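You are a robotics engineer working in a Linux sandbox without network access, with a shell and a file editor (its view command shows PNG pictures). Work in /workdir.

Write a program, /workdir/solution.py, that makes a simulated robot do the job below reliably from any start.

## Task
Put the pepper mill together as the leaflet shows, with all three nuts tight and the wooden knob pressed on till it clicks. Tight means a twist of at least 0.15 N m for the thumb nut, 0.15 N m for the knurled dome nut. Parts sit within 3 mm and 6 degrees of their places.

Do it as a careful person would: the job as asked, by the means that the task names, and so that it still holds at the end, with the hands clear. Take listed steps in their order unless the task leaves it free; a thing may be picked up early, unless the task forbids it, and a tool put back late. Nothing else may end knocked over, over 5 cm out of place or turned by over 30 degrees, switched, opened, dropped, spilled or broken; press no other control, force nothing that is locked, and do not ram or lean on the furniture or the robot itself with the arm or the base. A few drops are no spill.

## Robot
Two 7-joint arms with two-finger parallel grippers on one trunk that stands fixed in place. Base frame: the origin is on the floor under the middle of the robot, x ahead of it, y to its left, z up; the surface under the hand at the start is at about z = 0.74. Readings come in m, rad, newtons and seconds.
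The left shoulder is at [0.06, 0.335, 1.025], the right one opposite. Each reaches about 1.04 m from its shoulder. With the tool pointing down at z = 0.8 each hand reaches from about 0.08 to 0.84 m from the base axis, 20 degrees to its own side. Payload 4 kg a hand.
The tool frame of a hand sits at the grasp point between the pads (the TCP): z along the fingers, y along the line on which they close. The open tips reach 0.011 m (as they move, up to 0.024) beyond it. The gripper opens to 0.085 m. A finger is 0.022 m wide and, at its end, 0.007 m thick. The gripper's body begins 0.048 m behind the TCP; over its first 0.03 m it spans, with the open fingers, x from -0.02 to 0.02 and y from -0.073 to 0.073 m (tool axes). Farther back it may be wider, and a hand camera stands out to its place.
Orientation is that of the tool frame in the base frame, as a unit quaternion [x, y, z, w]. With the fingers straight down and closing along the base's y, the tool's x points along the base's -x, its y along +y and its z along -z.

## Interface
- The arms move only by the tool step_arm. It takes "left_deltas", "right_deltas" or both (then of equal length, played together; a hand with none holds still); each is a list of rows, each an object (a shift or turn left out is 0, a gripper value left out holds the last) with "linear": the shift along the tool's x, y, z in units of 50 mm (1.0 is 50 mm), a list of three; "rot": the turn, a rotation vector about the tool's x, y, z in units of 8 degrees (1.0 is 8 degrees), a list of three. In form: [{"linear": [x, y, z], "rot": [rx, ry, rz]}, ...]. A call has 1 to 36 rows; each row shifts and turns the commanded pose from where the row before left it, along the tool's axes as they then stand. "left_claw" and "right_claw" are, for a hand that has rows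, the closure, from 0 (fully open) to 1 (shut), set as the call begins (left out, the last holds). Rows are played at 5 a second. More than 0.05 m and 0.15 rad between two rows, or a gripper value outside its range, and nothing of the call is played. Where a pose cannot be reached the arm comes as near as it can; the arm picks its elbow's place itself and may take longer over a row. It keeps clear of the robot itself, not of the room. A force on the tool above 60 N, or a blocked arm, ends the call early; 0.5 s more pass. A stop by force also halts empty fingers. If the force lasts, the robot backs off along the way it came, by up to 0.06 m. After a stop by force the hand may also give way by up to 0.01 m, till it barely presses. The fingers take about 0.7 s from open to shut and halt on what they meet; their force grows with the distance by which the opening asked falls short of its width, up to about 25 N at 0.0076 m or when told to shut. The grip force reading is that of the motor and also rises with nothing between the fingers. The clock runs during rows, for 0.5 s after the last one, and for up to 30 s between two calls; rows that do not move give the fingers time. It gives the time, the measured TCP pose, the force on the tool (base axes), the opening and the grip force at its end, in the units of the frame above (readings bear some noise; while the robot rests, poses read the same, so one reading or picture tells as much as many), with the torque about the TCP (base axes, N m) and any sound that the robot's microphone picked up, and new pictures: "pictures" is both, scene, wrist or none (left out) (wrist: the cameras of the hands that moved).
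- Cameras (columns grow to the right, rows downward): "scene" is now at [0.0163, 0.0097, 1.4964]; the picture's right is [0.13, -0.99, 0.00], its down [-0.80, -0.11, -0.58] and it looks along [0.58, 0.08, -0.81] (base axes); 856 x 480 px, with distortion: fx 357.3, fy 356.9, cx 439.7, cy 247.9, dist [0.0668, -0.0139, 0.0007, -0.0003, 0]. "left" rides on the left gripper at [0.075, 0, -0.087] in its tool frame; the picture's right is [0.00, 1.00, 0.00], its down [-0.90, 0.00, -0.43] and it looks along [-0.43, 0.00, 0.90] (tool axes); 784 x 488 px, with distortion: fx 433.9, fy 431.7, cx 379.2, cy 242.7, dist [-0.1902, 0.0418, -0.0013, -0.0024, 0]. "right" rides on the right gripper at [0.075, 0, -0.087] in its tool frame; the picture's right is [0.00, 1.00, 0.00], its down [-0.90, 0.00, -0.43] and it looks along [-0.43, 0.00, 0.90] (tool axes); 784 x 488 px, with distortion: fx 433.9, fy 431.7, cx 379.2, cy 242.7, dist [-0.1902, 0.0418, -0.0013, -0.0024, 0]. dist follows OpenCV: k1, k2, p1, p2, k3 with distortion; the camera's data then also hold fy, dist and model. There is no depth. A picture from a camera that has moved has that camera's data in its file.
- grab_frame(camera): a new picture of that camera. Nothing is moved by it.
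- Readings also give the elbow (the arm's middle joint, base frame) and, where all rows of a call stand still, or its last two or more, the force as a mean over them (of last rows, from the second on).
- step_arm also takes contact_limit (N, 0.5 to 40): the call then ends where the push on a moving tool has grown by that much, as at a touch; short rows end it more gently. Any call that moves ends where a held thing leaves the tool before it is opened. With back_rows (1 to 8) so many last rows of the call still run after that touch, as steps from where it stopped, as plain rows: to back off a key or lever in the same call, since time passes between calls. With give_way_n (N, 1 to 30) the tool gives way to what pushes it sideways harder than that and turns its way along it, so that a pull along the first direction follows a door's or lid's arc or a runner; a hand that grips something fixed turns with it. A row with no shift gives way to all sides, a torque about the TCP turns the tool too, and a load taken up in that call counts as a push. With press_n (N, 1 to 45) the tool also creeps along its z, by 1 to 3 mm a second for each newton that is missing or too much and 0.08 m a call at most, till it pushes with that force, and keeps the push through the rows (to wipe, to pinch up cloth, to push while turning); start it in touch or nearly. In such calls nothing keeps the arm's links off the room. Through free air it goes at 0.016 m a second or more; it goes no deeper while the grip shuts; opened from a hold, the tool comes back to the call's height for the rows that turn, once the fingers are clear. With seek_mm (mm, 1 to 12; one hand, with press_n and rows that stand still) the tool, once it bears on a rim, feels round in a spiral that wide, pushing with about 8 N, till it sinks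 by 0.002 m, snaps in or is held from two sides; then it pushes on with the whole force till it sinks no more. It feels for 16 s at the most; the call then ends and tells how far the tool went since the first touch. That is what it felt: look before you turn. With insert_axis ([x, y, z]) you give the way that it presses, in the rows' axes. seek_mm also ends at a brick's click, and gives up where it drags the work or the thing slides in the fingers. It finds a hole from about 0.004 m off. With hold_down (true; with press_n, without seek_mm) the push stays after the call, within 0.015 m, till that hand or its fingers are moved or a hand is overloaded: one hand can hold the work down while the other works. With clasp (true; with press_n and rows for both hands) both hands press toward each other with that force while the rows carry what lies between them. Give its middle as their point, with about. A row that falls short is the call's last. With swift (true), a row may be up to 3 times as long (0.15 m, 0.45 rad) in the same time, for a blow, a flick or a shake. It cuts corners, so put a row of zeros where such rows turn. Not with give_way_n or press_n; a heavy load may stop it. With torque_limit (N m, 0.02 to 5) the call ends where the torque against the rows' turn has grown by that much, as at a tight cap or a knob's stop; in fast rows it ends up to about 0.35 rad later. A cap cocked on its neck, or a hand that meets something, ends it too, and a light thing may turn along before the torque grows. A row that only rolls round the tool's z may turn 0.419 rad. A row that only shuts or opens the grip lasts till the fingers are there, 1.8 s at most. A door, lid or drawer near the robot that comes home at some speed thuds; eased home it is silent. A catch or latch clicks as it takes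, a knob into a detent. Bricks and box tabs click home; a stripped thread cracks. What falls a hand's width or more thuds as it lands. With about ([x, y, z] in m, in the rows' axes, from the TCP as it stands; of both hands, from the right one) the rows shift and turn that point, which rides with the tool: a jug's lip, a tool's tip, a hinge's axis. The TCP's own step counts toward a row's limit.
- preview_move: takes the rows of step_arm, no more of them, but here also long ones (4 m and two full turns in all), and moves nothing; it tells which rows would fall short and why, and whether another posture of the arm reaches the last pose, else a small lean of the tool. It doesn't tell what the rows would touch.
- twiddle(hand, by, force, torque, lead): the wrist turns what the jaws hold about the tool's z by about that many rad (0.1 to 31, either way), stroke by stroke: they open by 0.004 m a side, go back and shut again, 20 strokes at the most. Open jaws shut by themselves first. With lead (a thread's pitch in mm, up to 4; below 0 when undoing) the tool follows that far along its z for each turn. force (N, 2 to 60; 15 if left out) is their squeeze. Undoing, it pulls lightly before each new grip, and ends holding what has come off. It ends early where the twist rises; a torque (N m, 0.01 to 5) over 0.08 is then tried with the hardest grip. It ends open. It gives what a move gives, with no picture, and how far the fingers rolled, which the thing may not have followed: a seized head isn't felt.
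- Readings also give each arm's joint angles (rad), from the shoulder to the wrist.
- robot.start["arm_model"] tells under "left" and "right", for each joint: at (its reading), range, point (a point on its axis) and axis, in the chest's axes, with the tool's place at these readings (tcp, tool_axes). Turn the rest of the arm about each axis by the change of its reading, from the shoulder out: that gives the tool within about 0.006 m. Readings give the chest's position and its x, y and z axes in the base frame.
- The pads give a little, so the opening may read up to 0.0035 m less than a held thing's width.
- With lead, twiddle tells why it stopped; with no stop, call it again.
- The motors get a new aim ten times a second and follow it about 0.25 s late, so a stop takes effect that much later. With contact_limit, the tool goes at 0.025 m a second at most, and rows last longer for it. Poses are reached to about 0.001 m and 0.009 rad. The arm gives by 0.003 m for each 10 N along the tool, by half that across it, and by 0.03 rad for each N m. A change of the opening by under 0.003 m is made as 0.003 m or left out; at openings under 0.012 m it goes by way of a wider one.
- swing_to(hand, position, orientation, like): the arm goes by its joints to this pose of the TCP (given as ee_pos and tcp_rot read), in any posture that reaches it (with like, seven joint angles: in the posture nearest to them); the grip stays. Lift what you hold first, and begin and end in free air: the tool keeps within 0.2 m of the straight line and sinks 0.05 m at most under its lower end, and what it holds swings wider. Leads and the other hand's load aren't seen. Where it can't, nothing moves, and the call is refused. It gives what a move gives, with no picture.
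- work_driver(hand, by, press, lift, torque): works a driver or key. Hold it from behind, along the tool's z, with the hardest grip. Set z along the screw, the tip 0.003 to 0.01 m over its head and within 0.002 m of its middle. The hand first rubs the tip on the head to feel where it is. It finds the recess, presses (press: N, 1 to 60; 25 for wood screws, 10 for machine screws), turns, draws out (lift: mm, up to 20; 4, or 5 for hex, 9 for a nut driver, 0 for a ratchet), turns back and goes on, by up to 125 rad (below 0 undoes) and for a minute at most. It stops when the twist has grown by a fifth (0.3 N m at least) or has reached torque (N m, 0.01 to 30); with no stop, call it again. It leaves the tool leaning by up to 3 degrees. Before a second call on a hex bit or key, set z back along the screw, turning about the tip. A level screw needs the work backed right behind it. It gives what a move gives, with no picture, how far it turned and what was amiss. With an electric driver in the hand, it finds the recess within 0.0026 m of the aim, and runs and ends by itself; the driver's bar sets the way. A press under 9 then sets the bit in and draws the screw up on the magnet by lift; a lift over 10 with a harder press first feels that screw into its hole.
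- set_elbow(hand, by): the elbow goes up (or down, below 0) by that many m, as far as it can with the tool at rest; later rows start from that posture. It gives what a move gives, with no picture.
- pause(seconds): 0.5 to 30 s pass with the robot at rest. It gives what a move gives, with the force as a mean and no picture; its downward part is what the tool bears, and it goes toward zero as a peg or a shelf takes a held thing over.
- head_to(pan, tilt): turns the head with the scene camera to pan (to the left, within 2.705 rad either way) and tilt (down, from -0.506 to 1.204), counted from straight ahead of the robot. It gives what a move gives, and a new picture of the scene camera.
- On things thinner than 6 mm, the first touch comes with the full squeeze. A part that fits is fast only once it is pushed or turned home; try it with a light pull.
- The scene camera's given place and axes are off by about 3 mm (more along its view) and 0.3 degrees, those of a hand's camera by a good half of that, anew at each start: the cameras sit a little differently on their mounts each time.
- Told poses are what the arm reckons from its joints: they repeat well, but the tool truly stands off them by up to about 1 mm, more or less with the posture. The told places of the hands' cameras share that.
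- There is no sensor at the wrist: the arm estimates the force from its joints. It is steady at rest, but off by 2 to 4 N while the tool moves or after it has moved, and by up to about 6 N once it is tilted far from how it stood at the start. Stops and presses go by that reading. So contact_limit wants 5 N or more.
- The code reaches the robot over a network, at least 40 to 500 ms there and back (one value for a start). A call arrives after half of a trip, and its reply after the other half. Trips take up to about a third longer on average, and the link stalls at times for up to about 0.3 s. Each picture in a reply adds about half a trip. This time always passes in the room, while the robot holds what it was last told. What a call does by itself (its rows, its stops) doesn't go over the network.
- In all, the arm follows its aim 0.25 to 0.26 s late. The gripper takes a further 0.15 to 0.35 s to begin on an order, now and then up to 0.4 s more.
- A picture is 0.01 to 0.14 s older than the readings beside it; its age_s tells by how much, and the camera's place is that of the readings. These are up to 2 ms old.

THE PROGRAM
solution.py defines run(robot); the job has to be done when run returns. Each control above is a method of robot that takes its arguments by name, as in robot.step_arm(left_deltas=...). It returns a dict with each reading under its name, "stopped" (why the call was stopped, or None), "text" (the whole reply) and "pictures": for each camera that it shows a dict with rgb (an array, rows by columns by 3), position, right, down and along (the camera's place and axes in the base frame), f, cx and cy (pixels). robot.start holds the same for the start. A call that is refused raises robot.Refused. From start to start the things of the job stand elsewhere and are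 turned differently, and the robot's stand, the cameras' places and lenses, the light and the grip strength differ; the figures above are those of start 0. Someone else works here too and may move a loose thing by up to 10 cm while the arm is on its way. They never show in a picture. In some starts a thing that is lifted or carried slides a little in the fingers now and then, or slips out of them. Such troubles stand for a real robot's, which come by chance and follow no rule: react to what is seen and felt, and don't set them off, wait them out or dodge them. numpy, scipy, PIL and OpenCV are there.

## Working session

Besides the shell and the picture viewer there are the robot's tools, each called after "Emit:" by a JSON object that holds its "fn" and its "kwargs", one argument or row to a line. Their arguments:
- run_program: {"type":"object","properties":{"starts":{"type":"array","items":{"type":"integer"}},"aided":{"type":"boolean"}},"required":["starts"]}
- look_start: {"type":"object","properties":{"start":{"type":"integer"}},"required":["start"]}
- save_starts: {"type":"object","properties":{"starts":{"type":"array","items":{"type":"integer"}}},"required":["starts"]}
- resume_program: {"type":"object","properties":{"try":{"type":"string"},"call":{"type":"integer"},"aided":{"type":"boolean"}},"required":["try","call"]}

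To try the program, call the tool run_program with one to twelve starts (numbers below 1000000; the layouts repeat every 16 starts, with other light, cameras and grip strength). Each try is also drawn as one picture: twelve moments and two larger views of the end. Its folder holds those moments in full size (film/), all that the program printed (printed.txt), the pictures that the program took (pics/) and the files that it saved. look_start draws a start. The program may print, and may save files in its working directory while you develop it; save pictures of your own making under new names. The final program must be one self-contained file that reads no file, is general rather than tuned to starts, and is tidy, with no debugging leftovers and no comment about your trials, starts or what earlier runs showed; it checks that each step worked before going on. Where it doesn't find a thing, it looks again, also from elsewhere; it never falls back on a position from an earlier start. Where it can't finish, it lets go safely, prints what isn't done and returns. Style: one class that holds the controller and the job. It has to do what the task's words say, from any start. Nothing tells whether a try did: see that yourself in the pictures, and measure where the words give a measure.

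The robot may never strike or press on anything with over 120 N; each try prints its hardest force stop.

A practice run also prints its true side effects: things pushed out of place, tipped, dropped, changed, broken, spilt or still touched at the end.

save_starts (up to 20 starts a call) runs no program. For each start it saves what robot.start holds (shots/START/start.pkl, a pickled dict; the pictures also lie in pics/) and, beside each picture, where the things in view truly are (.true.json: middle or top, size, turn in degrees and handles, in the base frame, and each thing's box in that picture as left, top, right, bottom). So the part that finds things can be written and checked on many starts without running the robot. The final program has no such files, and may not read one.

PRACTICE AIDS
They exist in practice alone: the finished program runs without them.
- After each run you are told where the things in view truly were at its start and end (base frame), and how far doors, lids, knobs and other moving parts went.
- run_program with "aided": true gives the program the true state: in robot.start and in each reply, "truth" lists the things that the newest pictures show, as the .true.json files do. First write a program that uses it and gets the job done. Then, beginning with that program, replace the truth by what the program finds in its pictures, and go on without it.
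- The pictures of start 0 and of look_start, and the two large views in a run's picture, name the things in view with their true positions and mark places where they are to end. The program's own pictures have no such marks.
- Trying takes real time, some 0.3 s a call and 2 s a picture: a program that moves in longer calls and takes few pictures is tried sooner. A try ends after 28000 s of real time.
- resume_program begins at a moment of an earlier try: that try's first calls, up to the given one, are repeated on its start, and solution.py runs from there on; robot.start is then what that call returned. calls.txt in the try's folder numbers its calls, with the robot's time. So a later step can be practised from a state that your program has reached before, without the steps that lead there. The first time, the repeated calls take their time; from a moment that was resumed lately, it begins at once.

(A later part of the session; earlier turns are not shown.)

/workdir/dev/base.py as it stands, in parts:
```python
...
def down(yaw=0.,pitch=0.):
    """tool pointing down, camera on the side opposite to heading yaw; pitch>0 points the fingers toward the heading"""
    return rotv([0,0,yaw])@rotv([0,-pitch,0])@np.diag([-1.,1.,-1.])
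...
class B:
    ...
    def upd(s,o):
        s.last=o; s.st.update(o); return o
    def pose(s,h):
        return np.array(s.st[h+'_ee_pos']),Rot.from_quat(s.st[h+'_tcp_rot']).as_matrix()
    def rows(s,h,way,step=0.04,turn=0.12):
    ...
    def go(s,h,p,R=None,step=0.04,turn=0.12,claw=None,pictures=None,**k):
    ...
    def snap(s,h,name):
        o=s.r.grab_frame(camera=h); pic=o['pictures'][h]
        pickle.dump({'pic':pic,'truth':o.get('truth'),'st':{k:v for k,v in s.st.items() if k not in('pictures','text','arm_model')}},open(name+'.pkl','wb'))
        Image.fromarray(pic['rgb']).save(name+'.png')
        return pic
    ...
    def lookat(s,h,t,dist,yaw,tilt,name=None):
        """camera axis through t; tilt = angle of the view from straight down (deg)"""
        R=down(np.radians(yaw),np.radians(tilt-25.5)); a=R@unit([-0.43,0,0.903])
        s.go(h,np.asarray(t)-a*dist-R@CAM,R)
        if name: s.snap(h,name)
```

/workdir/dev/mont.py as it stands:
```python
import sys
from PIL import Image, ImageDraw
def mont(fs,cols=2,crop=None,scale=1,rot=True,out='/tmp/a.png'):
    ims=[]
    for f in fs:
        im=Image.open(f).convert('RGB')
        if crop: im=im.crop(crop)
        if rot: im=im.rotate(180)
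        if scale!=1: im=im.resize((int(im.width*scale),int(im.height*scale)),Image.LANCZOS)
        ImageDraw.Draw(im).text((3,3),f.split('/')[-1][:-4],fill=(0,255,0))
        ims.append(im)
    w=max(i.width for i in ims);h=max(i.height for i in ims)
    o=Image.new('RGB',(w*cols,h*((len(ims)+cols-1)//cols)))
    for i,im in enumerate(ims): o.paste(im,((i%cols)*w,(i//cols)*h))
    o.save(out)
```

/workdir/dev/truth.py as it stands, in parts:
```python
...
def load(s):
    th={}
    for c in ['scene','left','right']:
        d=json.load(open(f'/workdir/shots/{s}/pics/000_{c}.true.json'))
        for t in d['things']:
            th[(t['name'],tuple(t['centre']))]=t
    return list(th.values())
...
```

View /tmp/a.png

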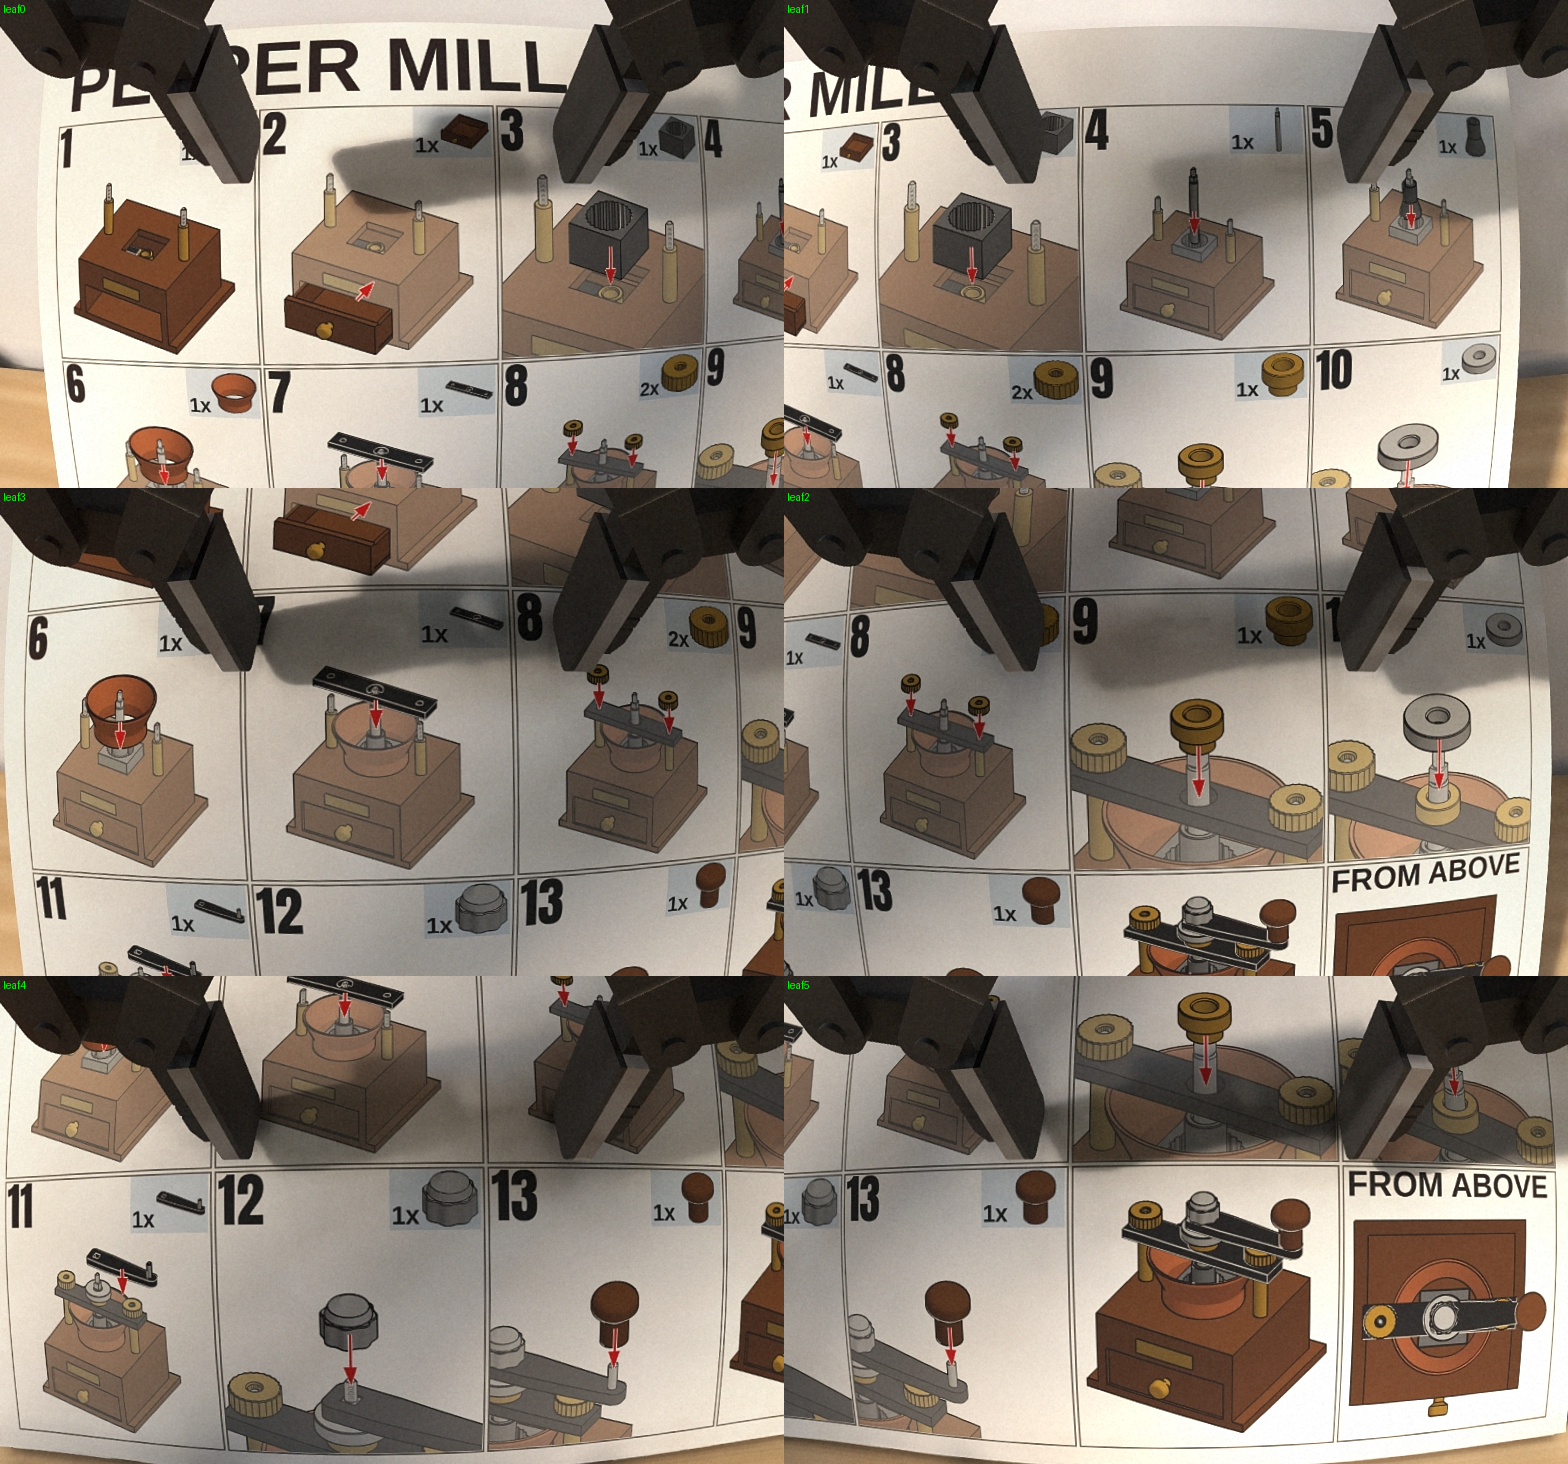

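View /tmp/b.png

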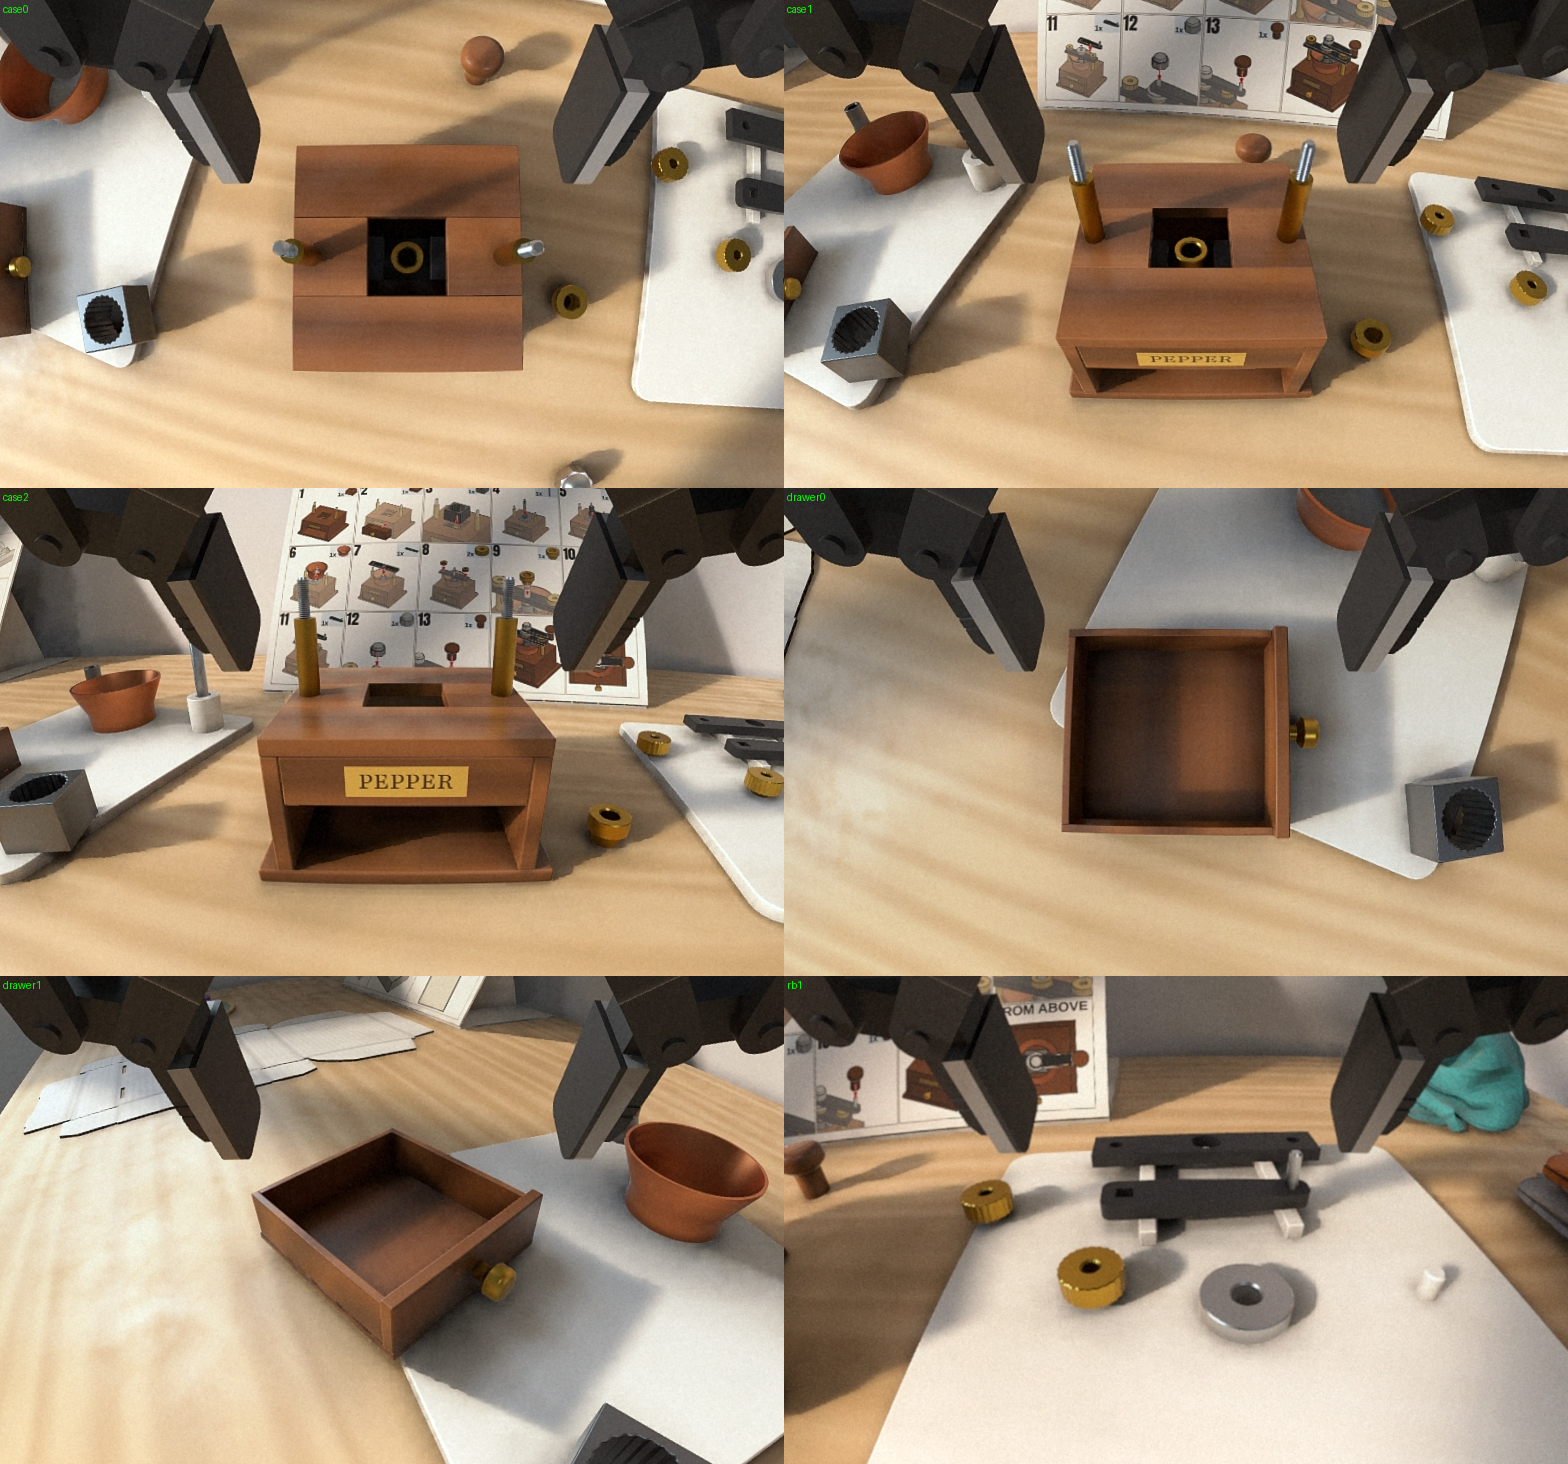

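View /tmp/c.png

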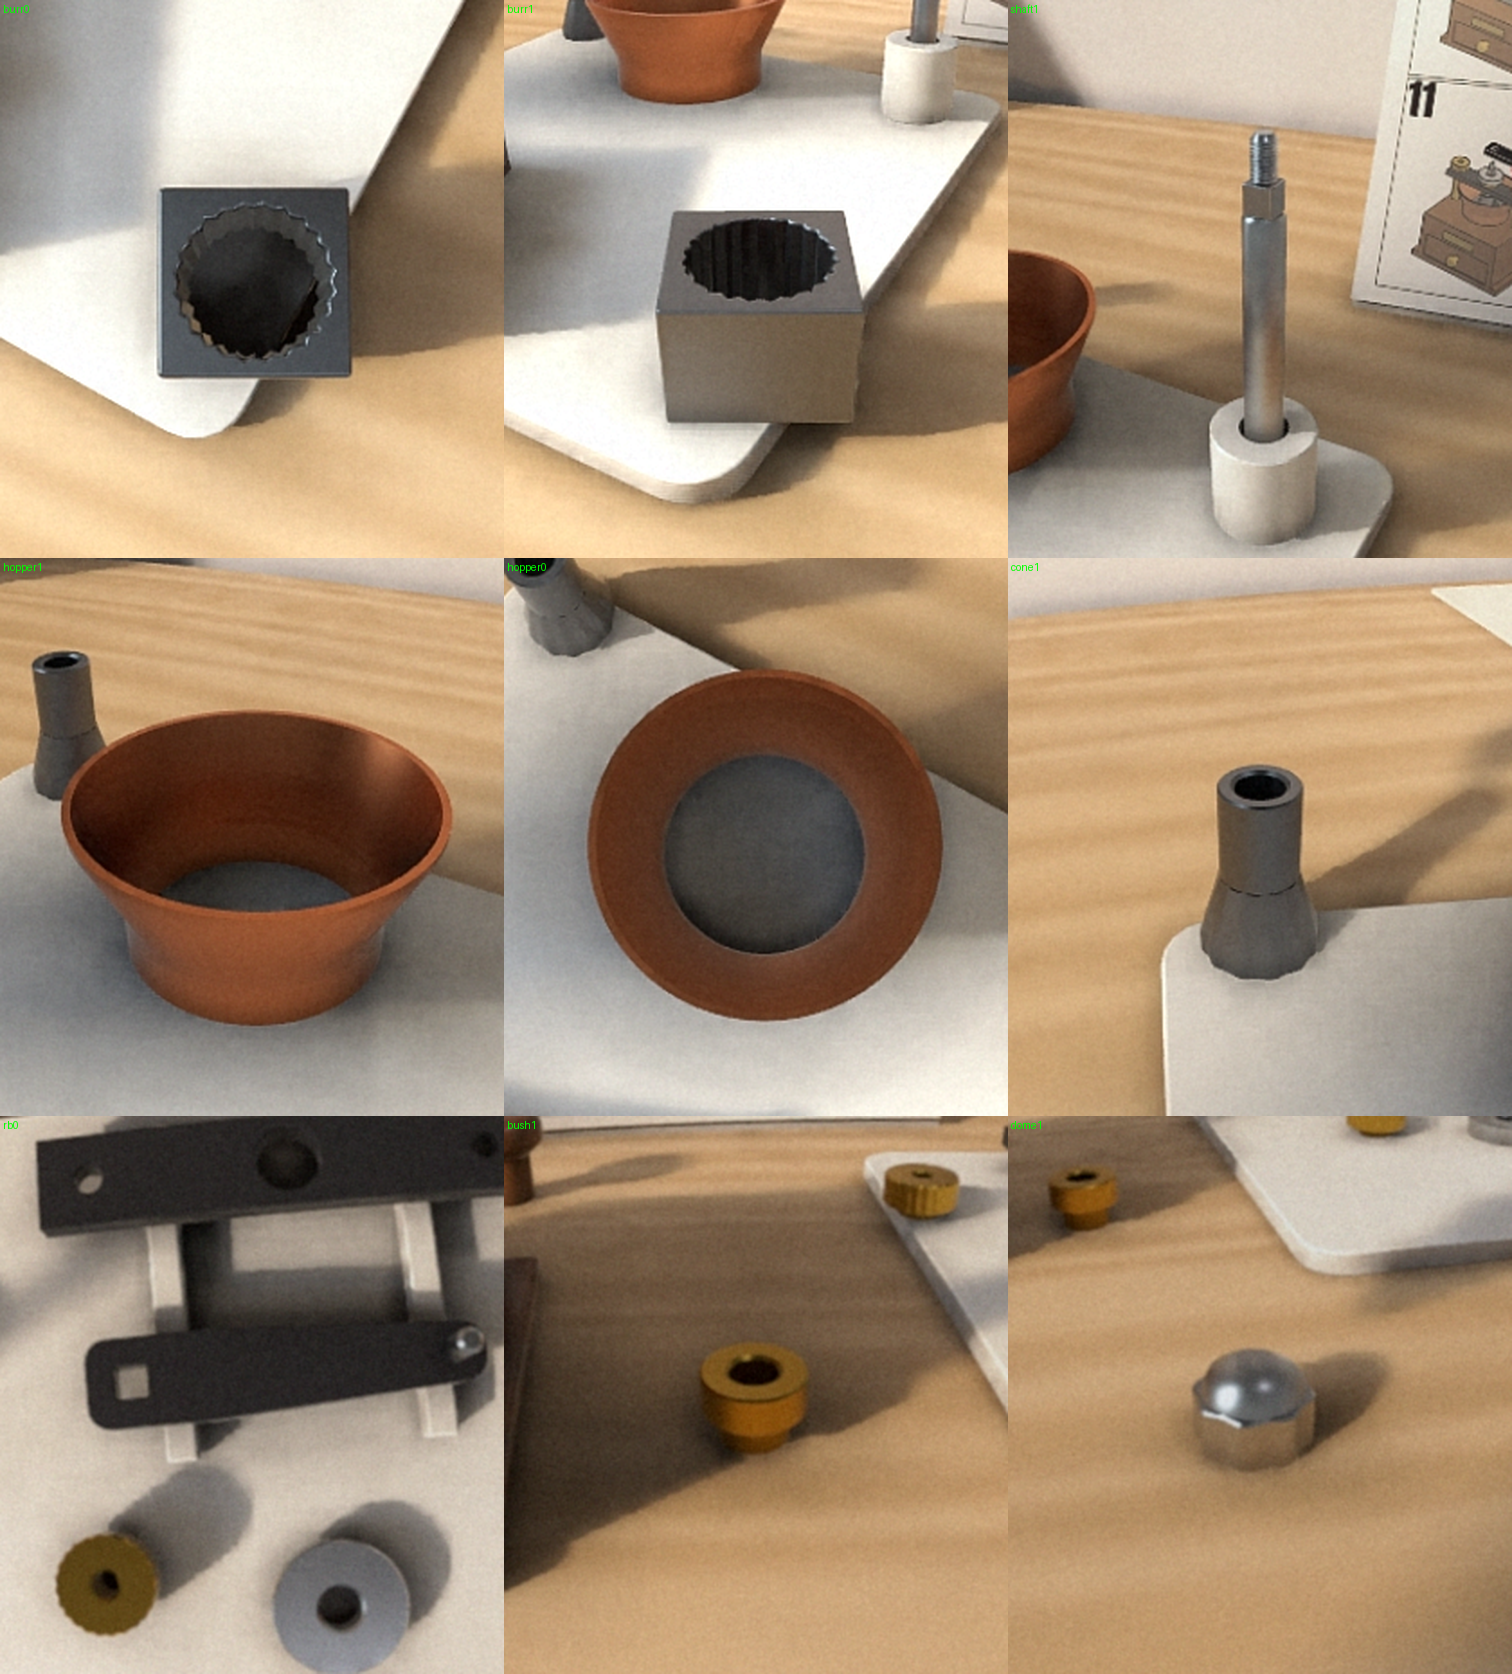

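```bash
cd /workdir; cat > dev/t1.py <<'E'
def run(robot):
    b=B(robot); t0=time.time()
    def rel(h,d,n=1,**k):
        p0,R0=b.pose(h)
        o=b.upd(robot.step_arm(**{h+'_deltas':[{'linear':(R0.T@np.array(d)/50/n).tolist()}]*n},**k))
        p,R=b.pose(h); print('rel',d,n,'moved',np.round((p-p0)*1000,1),'at',np.round(p*1000,1),np.round(np.degrees(Rot.from_matrix(R@down(1.0).T).as_rotvec()),2),o[h+'_force'],o['time'],round(time.time()-t0,1))
    b.go('right',[0.45,-0.3,1.05],down(-0.6))
    b.go('left',[0.5,0.1,1.0],down(1.0))
    for i in range(3): rel('left',[0,0,0])
    for i in range(4): rel('left',[0.3,0,0])
    for i in range(4): rel('left',[-0.3,0,0])
    for i in range(3): rel('left',[0,1,0])
    for i in range(3): rel('left',[0,0,-10],5)
    for i in range(3): rel('left',[0,0,10],5)
    rel('left',[0,0,0],36)
    for i in range(3): b.go('left',[0.55,0.1,1.0],down(1.0))
    print(robot.preview_move(left_deltas=[{'rot':[0,0,20]}]))
    print('t',time.time()-t0)
    b.go('left',[0.45,0.05,1.05],down(0))
    b.lookat('right',[0.45,0.05,1.09],0.28,20,70)
    for c in [0,0.3,0.5,0.7,0.9,1.0]:
        o=b.upd(robot.step_arm(left_deltas=[{}],left_claw=c)); print(c,o['left_finger_gap'],o['left_gripper_force'],o['time'],time.time()-t0)
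        b.snap('left',f'own{c}'); print(time.time()-t0)
    b.go('left',[0.45,0.05,1.05],down(np.radians(110)),claw=0.7)
    b.snap('right','side0')
    b.go('left',[0.45,0.05,1.05],down(np.radians(200)),claw=0.7)
    b.snap('right','side1')
    o=b.upd(robot.step_arm(left_deltas=[{}],left_claw=0))
    b.snap('right','side2')
    b.go('left',[0.45,0.05,1.05],down(np.radians(20)))
    b.snap('right','side3')
    print(time.time()-t0)
E
cat dev/base.py dev/t1.py > solution.py
```

```text
(no output)
```

Emit:
{"fn": "run_program", "kwargs": {
  "starts": [0]
}}

```text
start 0: the program ran to its end; ended at 79 s after 49 calls; force stops 0; side effects: none; picture: runs/004_start0/film.png
truly, at the start (base frame, m): pepper mill case middle [0.556, 0.093, 0.807], turned -82.0 degrees; mill drawer middle [0.49, 0.434, 0.765], turned 15.0 degrees; square outer burr middle [0.482, 0.286, 0.763], turned 20.0 degrees; mill shaft middle [0.648, 0.279, 0.803], turned -99.0 degrees; cone burr middle [0.702, 0.46, 0.769], turned 162.0 degrees; copper hopper middle [0.653, 0.38, 0.768], turned -99.0 degrees; mill bridge middle [0.687, -0.198, 0.76], turned -90.0 degrees; brass bush middle [0.539, -0.02, 0.748], turned 118.0 degrees; steel collar middle [0.575, -0.2, 0.752], turned -90.0 degrees; mill crank middle [0.635, -0.192, 0.769], turned -90.0 degrees; thumb nut middle [0.645, -0.086, 0.755], turned -44.0 degrees; thumb nut middle [0.587, -0.144, 0.755], turned 100.0 degrees; knurled dome nut middle [0.41, -0.046, 0.749], turned -45.0 degrees; wooden crank knob middle [0.696, 0.06, 0.757], turned -33.0 degrees; ribbed white board middle [0.595, -0.2, 0.75], turned -90.0 degrees
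truly, at the end (base frame, m): pepper mill case middle [0.556, 0.093, 0.807], turned -82.0 degrees; mill drawer middle [0.49, 0.434, 0.765], turned 15.0 degrees; square outer burr middle [0.482, 0.286, 0.763], turned 20.0 degrees; mill shaft middle [0.648, 0.279, 0.803], turned -99.0 degrees; cone burr middle [0.702, 0.46, 0.769], turned 162.0 degrees; copper hopper middle [0.653, 0.38, 0.768], turned -99.0 degrees; mill bridge middle [0.687, -0.198, 0.76], turned -90.0 degrees; brass bush middle [0.539, -0.02, 0.748], turned 118.0 degrees; steel collar middle [0.575, -0.2, 0.752], turned -90.0 degrees; mill crank middle [0.635, -0.192, 0.769], turned -90.0 degrees; thumb nut middle [0.645, -0.086, 0.755], turned -44.0 degrees; thumb nut middle [0.587, -0.144, 0.755], turned 100.0 degrees; knurled dome nut middle [0.41, -0.046, 0.749], turned -45.0 degrees; wooden crank knob middle [0.696, 0.06, 0.757], turned -33.0 degrees; ribbed white board middle [0.595, -0.2, 0.75], turned -90.0 degrees
 1 moved [-0.3  0.8  0. ] at [ 499.8  102.  1000.3] [ 0.15  0.21 -0.07] [1.4, 1.5, 2.7] 18.2 32.9
rel [0, 1, 0] 1 moved [0.9 1.3 0.3] at [ 500.7  103.3 1000.6] [ 0.1   0.05 -0.07] [0.8, 0.7, 3.0] 19.2 34.5
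rel [0, 0, -10] 5 moved [ -0.2  -0.4 -10.5] at [500.5 102.9 990.1] [ 0.15  0.21 -0.07] [0.8, 1.6, 2.6] 21.1 37.5
rel [0, 0, -10] 5 moved [ 0.  -0.4 -9.9] at [500.5 102.5 980.2] [ 0.15  0.21 -0.07] [0.4, 1.7, 2.4] 22.9 40.4
rel [0, 0, -10] 5 moved [-0.5  0.3 -9.9] at [500.  102.8 970.3] [ 0.15  0.21 -0.07] [0.7, 2.0, 1.7] 24.8 44.3
rel [0, 0, 10] 5 moved [-0.1  0.3  9.8] at [499.9 103.1 980.1] [ 0.1   0.05 -0.07] [0.4, 1.7, 0.5] 26.6 46.9
rel [0, 0, 10] 5 moved [0.4 0.2 9.9] at [500.3 103.3 990. ] [ 0.1   0.05 -0.07] [-0.1, 0.2, 0.0] 28.4 49.8
rel [0, 0, 10] 5 moved [-0.1 -0.3 11. ] at [ 500.2  103.  1001. ] [ 0.1   0.05 -0.07] [-0.1, 1.7, -0.1] 30.3 53.6
rel [0, 0, 0] 36 moved [ 0.   0.  -0.2] at [ 500.2  103.  1000.8] [ 0.15  0.21 -0.07] [-0.1, 1.6, -0.3] 38.3 64.9
left go [0.55 0.1  1.  ] err [ 0.5 -0.5  0. ] [ 0.05 -0.1   0.17] F [-0.5, 1.5, 1.8] t 39.5
left go [0.55 0.1  1.  ] err [-0.3  0.6  0.1] [-0.17  0.56 -0.35] F [-0.3, 1.6, 1.1] t 40.5
left go [0.55 0.1  1.  ] err [-0.2 -0.1  0.2] [ 0.11 -0.2  -0.03] F [1.0, 2.2, 0.4] t 41.5
{'stopped': None, 'text': 'left hand would fall short: row 1 (row 1: joint 6, 7 at its end (1 is at the shoulder); short by 0.002 m and 0.646 rad; another posture of the arm reaches the last pose)', 'left hand would fall short': 'row 1 (row 1: joint 6, 7 at its end (1 is at the shoulder); short by 0.002 m and 0.646 rad; another posture of the arm reaches the last pose)', 'pictures': {}}
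t 72.76311254501343
left go [0.45 0.05 1.05] err [-0.7  0.2 -0.3] [0.34 0.34 0.34] F [-0.4, 1.9, 2.3] t 44.6
right go [ 3.1040e-01 -8.0000e-04  1.1764e+00] err [-1.2  0.  -0.3] [0.28 0.19 0.09] F [-0.7, -0.9, -1.3] t 47.6
0 0.0853 0.1 48.6 83.1872329711914
85.76229357719421
0.3 0.0592 0.0 50.9 87.99672293663025
91.48831295967102
0.5 0.0424 0.1 53.3 94.78536891937256
97.39748692512512
0.7 0.0252 0.0 55.5 100.48385262489319
103.28711080551147
0.9 0.0084 0.2 57.7 105.67811012268066
109.29840564727783
1.0 0.0 20.6 59.7 111.71803975105286
114.30957221984863
left go [0.45 0.05 1.05] err [-0.2 -0.1 -0.2] [-0.04 -0.25  0.05] F [1.5, 1.3, 1.5] t 64.8
left go [0.45 0.05 1.05] err [-0.3  0.5 -0.4] [-0.02  0.11 -0.04] F [0.2, 0.8, 2.9] t 69.2
left go [0.45 0.05 1.05] err [ 0.2  0.1 -0.7] [ 0.09  0.13 -0.04] F [-0.7, 1.1, 2.6] t 78.8
157.09795475006104
```

```bash
cd /workdir; d=$(ls -d runs/* | tail -1); cut -c1-600 $d/printed.txt; cd dev; python3 -c "
from mont import *
d='../$d/'
mont([d+f'{i}.png' for i in ['side0','side1','side2','side3','own0.7','own0.5']],scale=0.8)"
```

```text
right go [ 0.45 -0.3   1.05] err [ 0.2 -0.3  0.2] [-0.18 -0.19  0.17] F [-0.8, -0.7, -0.1] t 2.1
left go [0.5 0.1 1. ] err [-0.1 -0.4  0.2] [-0.15 -0.21  0.07] F [1.7, 2.8, 3.7] t 4.7
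rel [0, 0, 0] 1 moved [0.  0.4 0.2] at [ 499.9  100.  1000.4] [ 0.1   0.05 -0.07] [1.8, 3.1, 3.7] 5.8 9.8
rel [0, 0, 0] 1 moved [ 0.   0.  -0.1] at [ 499.9  100.  1000.3] [ 0.15  0.21 -0.07] [1.8, 3.0, 3.8] 6.9 13.0
rel [0, 0, 0] 1 moved [ 0.  -0.1  0. ] at [ 499.9   99.9 1000.3] [ 0.15  0.21 -0.07] [1.8, 3.2, 3.7] 7.9 14.6
rel [0.3, 0, 0] 1 moved [0.  0.1 0. ] at [ 499.9  100.  1000.3] [ 0.15  0.21 -0.07] [1.8, 3.1, 3.5] 8.9 16.4
rel [0.3, 0, 0] 1 moved [1.4 0.1 0.1] at [ 501.3  100.1 1000.4] [ 0.15  0.21 -0.07] [0.9, 3.4, 3.5] 9.9 17.8
rel [0.3, 0, 0] 1 moved [0. 0. 0.] at [ 501.3  100.1 1000.4] [ 0.15  0.21 -0.07] [0.8, 3.5, 3.5] 11.0 19.3
rel [0.3, 0, 0] 1 moved [0. 0. 0.] at [ 501.3  100.1 1000.4] [ 0.15  0.21 -0.07] [0.8, 3.5, 3.5] 12.0 22.3
rel [-0.3, 0, 0] 1 moved [0. 0. 0.] at [ 501.3  100.1 1000.4] [ 0.15  0.21 -0.07] [0.8, 3.4, 3.4] 13.1 23.9
rel [-0.3, 0, 0] 1 moved [0. 0. 0.] at [ 501.3  100.1 1000.4] [ 0.15  0.21 -0.07] [0.8, 3.4, 3.6] 14.1 25.4
rel [-0.3, 0, 0] 1 moved [0. 0. 0.] at [ 501.3  100.1 1000.4] [ 0.15  0.21 -0.07] [0.8, 3.5, 3.5] 15.1 26.8
rel [-0.3, 0, 0] 1 moved [-1.4 -0.3  0. ] at [ 499.9   99.8 1000.4] [ 0.15  0.21 -0.07] [0.6, 2.7, 3.0] 16.2 28.3
rel [0, 1, 0] 1 moved [ 0.2  1.4 -0.1] at [ 500.1  101.2 1000.3] [ 0.15  0.21 -0.07] [1.0, 1.9, 3.2] 17.2 31.3
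rel [0, 1, 0] 1 moved [-0.3  0.8  0. ] at [ 499.8  102.  1000.3] [ 0.15  0.21 -0.07] [1.4, 1.5, 2.7] 18.2 32.9
rel [0, 1, 0] 1 moved [0.9 1.3 0.3] at [ 500.7  103.3 1000.6] [ 0.1   0.05 -0.07] [0.8, 0.7, 3.0] 19.2 34.5
rel [0, 0, -10] 5 moved [ -0.2  -0.4 -10.5] at [500.5 102.9 990.1] [ 0.15  0.21 -0.07] [0.8, 1.6, 2.6] 21.1 37.5
rel [0, 0, -10] 5 moved [ 0.  -0.4 -9.9] at [500.5 102.5 980.2] [ 0.15  0.21 -0.07] [0.4, 1.7, 2.4] 22.9 40.4
rel [0, 0, -10] 5 moved [-0.5  0.3 -9.9] at [500.  102.8 970.3] [ 0.15  0.21 -0.07] [0.7, 2.0, 1.7] 24.8 44.3
rel [0, 0, 10] 5 moved [-0.1  0.3  9.8] at [499.9 103.1 980.1] [ 0.1   0.05 -0.07] [0.4, 1.7, 0.5] 26.6 46.9
rel [0, 0, 10] 5 moved [0.4 0.2 9.9] at [500.3 103.3 990. ] [ 0.1   0.05 -0.07] [-0.1, 0.2, 0.0] 28.4 49.8
rel [0, 0, 10] 5 moved [-0.1 -0.3 11. ] at [ 500.2  103.  1001. ] [ 0.1   0.05 -0.07] [-0.1, 1.7, -0.1] 30.3 53.6
rel [0, 0, 0] 36 moved [ 0.   0.  -0.2] at [ 500.2  103.  1000.8] [ 0.15  0.21 -0.07] [-0.1, 1.6, -0.3] 38.3 64.9
left go [0.55 0.1  1.  ] err [ 0.5 -0.5  0. ] [ 0.05 -0.1   0.17] F [-0.5, 1.5, 1.8] t 39.5
left go [0.55 0.1  1.  ] err [-0.3  0.6  0.1] [-0.17  0.56 -0.35] F [-0.3, 1.6, 1.1] t 40.5
left go [0.55 0.1  1.  ] err [-0.2 -0.1  0.2] [ 0.11 -0.2  -0.03] F [1.0, 2.2, 0.4] t 41.5
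{'stopped': None, 'text': 'left hand would fall short: row 1 (row 1: joint 6, 7 at its end (1 is at the shoulder); short by 0.002 m and 0.646 rad; another posture of the arm reaches the last pose)', 'left hand would fall short': 'row 1 (row 1: joint 6, 7 at its end (1 is at the shoulder); short by 0.002 m and 0.646 rad; another posture of the arm reaches the last pose)', 'pictures': {}}
t 72.76311254501343
left go [0.45 0.05 1.05] err [-0.7  0.2 -0.3] [0.34 0.34 0.34] F [-0.4, 1.9, 2.3] t 44.6
right go [ 3.1040e-01 -8.0000e-04  1.1764e+00] err [-1.2  0.  -0.3] [0.28 0.19 0.09] F [-0.7, -0.9, -1.3] t 47.6
0 0.0853 0.1 48.6 83.1872329711914
85.76229357719421
0.3 0.0592 0.0 50.9 87.99672293663025
91.48831295967102
0.5 0.0424 0.1 53.3 94.78536891937256
97.39748692512512
0.7 0.0252 0.0 55.5 100.48385262489319
103.28711080551147
0.9 0.0084 0.2 57.7 105.67811012268066
109.29840564727783
1.0 0.0 20.6 59.7 111.71803975105286
114.30957221984863
left go [0.45 0.05 1.05] err [-0.2 -0.1 -0.2] [-0.04 -0.25  0.05] F [1.5, 1.3, 1.5] t 64.8
left go [0.45 0.05 1.05] err [-0.3  0.5 -0.4] [-0.02  0.11 -0.04] F [0.2, 0.8, 2.9] t 69.2
left go [0.45 0.05 1.05] err [ 0.2  0.1 -0.7] [ 0.09  0.13 -0.04] F [-0.7, 1.1, 2.6] t 78.8
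157.09795475006104
```

View /tmp/a.png

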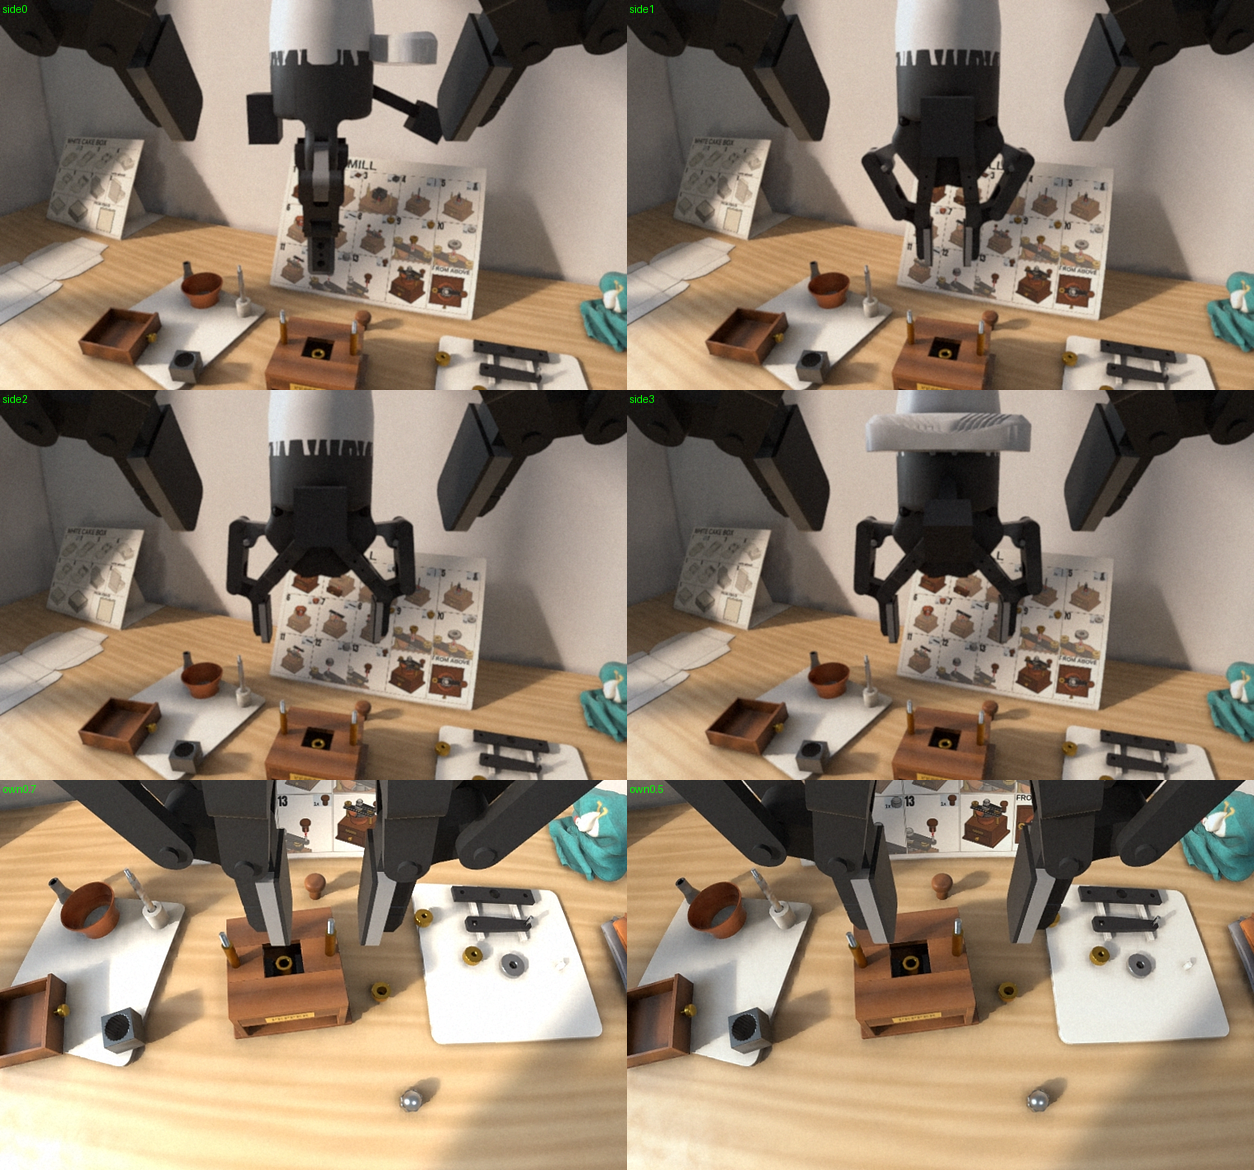

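```bash
cd /workdir; cat > dev/meas.py <<'E'
import numpy as np, cv2, pickle
from scipy.spatial.transform import Rotation as Rot
from PIL import Image
def L(f): return pickle.load(open(f if f.endswith('.pkl') else f+'.pkl','rb'))
def proj(pic,P):
    R=np.stack([pic['right'],pic['down'],pic['along']]); q=(P-pic['position'])@R.T
    x,y=q[...,0]/q[...,2],q[...,1]/q[...,2]; k1,k2,p1,p2,k3=pic['dist']; r=x*x+y*y; g=1+r*(k1+r*(k2+r*k3))
    return np.stack([pic['f']*(x*g+2*p1*x*y+p2*(r+2*x*x))+pic['cx'],pic['fy']*(y*g+p1*(r+2*y*y)+2*p2*x*y)+pic['cy']],-1)
def rect(pic,o,u,v,ur,vr,s=6,step=10,gamma=1):
    """plane o+a*u+b*v (mm), grid every step mm; v is up"""
    a=np.arange(ur[0],ur[1],1/s); b=np.arange(vr[1],vr[0],-1/s)
    P=np.asarray(o)+(a[None,:,None]*np.asarray(u)+b[:,None,None]*np.asarray(v))/1000
    m=proj(pic,P).astype(np.float32); im=cv2.remap(pic['rgb'],m[...,0],m[...,1],cv2.INTER_CUBIC)
    im=(255*(im/255.)**gamma).astype(np.uint8)
    ov=im.copy()
    for x in range(int(np.ceil(ur[0]/step))*step,int(ur[1]),step):
        c=int(round((x-ur[0])*s)); cv2.line(ov,(c,0),(c,im.shape[0]),(0,255,255),1); cv2.putText(im,str(x),(c+2,10),0,0.35,(0,255,0),1);cv2.putText(ov,str(x),(c+2,10),0,0.35,(0,255,0),1)
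    for y in range(int(np.ceil(vr[0]/step))*step,int(vr[1]),step):
        c=int(round((vr[1]-y)*s)); cv2.line(ov,(0,c),(im.shape[1],c),(0,255,255),1); cv2.putText(im,str(y),(2,c-2),0,0.35,(0,255,0),1);cv2.putText(ov,str(y),(2,c-2),0,0.35,(0,255,0),1)
    return cv2.addWeighted(im,0.65,ov,0.35,0)
def tile(ims,cols,out='/tmp/a.png'):
    w=max(i.shape[1] for i in ims);h=max(i.shape[0] for i in ims)
    rows=[ims[i:i+cols] for i in range(0,len(ims),cols)]
    rs=[]
    for r in rows:
        hh=max(i.shape[0] for i in r); rs.append(np.hstack([np.pad(i,((0,hh-i.shape[0]+2),(0,2),(0,0))) for i in r]))
    W=max(r.shape[1] for r in rs)
    Image.fromarray(np.vstack([np.pad(r,((0,0),(0,W-r.shape[1]),(0,0))) for r in rs])).save(out)
def tool(st,h): return np.array(st[h+'_ee_pos']),Rot.from_quat(st[h+'_tcp_rot']).as_matrix()
E
cd dev; python3 -c "
from meas import *
d='../runs/004_start0/'
ims=[]
for n,ax in [('side0',0),('side1',1),('side2',1)]:
    a=L(d+n); p,R=tool(a['st'],'left'); ims.append(rect(a['pic'],p,R[:,ax],-R[:,2],(-75,110) if ax==0 else (-85,85),(-35,190),3,gamma=0.6))
for n in ['own0','own0.7']:
    a=L(d+n); im=(255*(a['pic']['rgb']/255.)**0.6).astype(np.uint8)[280:488]; ims.append(im)
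    p,R=tool(a['st'],'left'); pic=a['pic']; print(R.T@(pic['position']-p),R.T@pic['along'],R.T@pic['right'])
tile(ims,3)
"
```

```text
[ 0.07535536 -0.00041902 -0.08630205] [-4.29103837e-01  2.37838457e-04  9.03243594e-01] [1.51404976e-03 1.00002298e+00 5.01902968e-04]
[ 0.07535536 -0.00041902 -0.08630205] [-4.29003438e-01  2.38036453e-04  9.03343193e-01] [1.51364857e-03 1.00002238e+00 4.01905568e-04]
```

View /tmp/a.png

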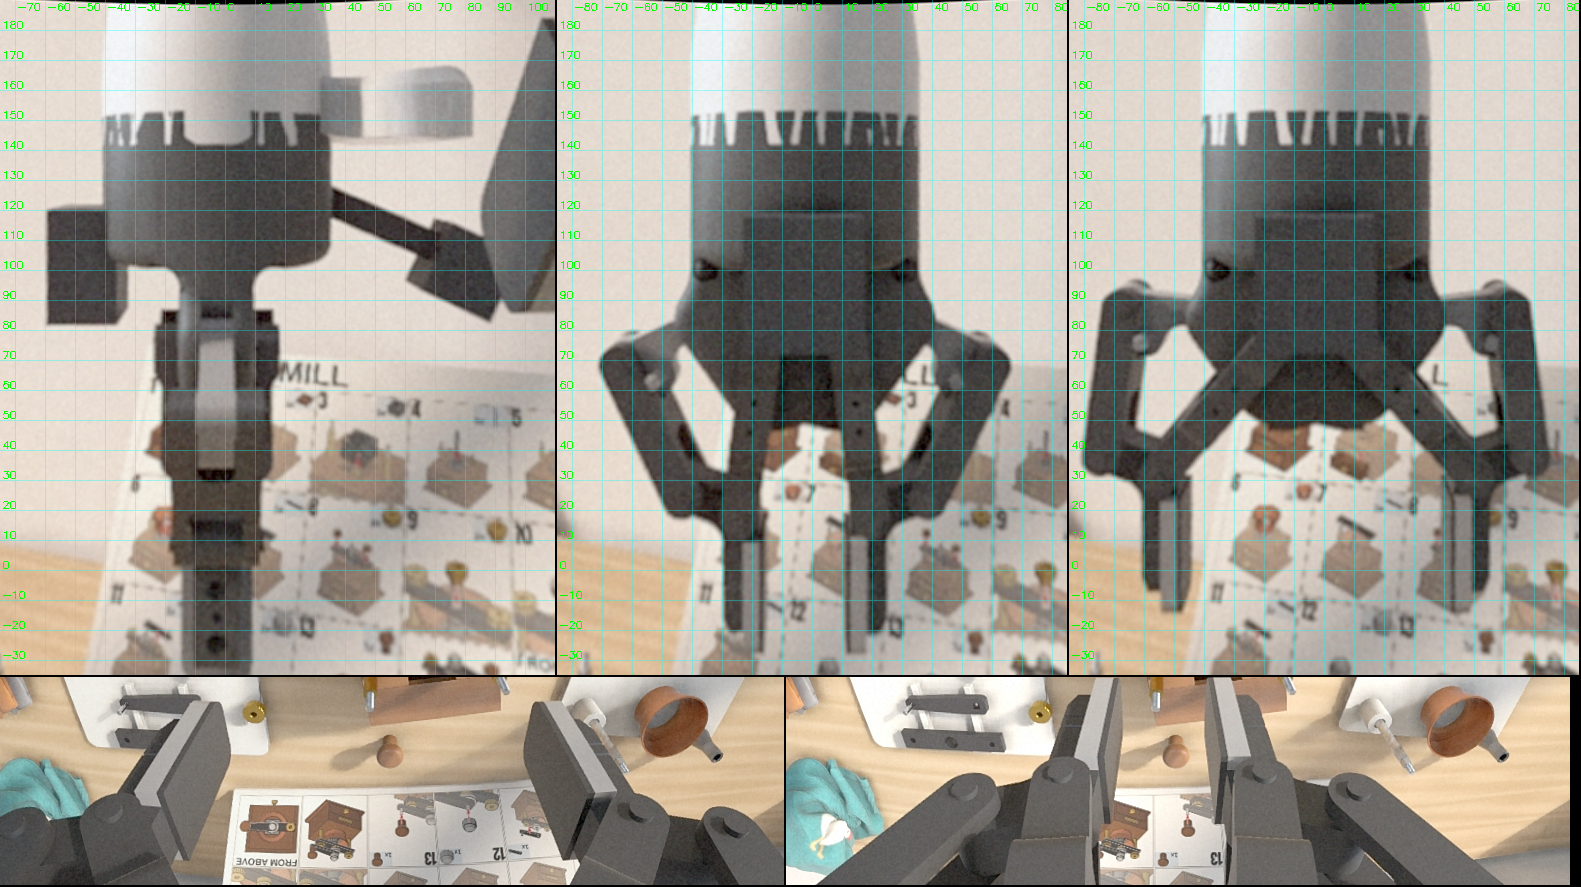

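```bash
cd /workdir/dev; python3 -c "
from meas import *
d='../runs/003_start0/'
def fr(c,yaw):
    a=np.radians(yaw); return np.array(c),np.array([np.cos(a),np.sin(a),0]),np.array([-np.sin(a),np.cos(a),0]),np.array([0,0,1.])
o,X,Y,Z=fr([0.556,0.093,0.74],-82)
ims=[rect(L(d+'case0')['pic'],o+Z*0.075,X,Y,(-75,75),(-75,70),5,gamma=0.6),
rect(L(d+'case2')['pic'],o-Y*0.064,X,Z,(-75,75),(-5,85),5,gamma=0.6),
rect(L(d+'case2')['pic'],o-Y*0.005,X,Z,(-75,75),(65,140),5,gamma=0.6)]
o,X,Y,Z=fr([0.49,0.434,0.748],15)
ims.append(rect(L(d+'drawer0')['pic'],o+Z*0.033,X,Y,(-60,60),(-70,70),5,gamma=0.6))
tile([ims[0],ims[3],ims[1],ims[2]],2)
"
```

```text
(no output)
```

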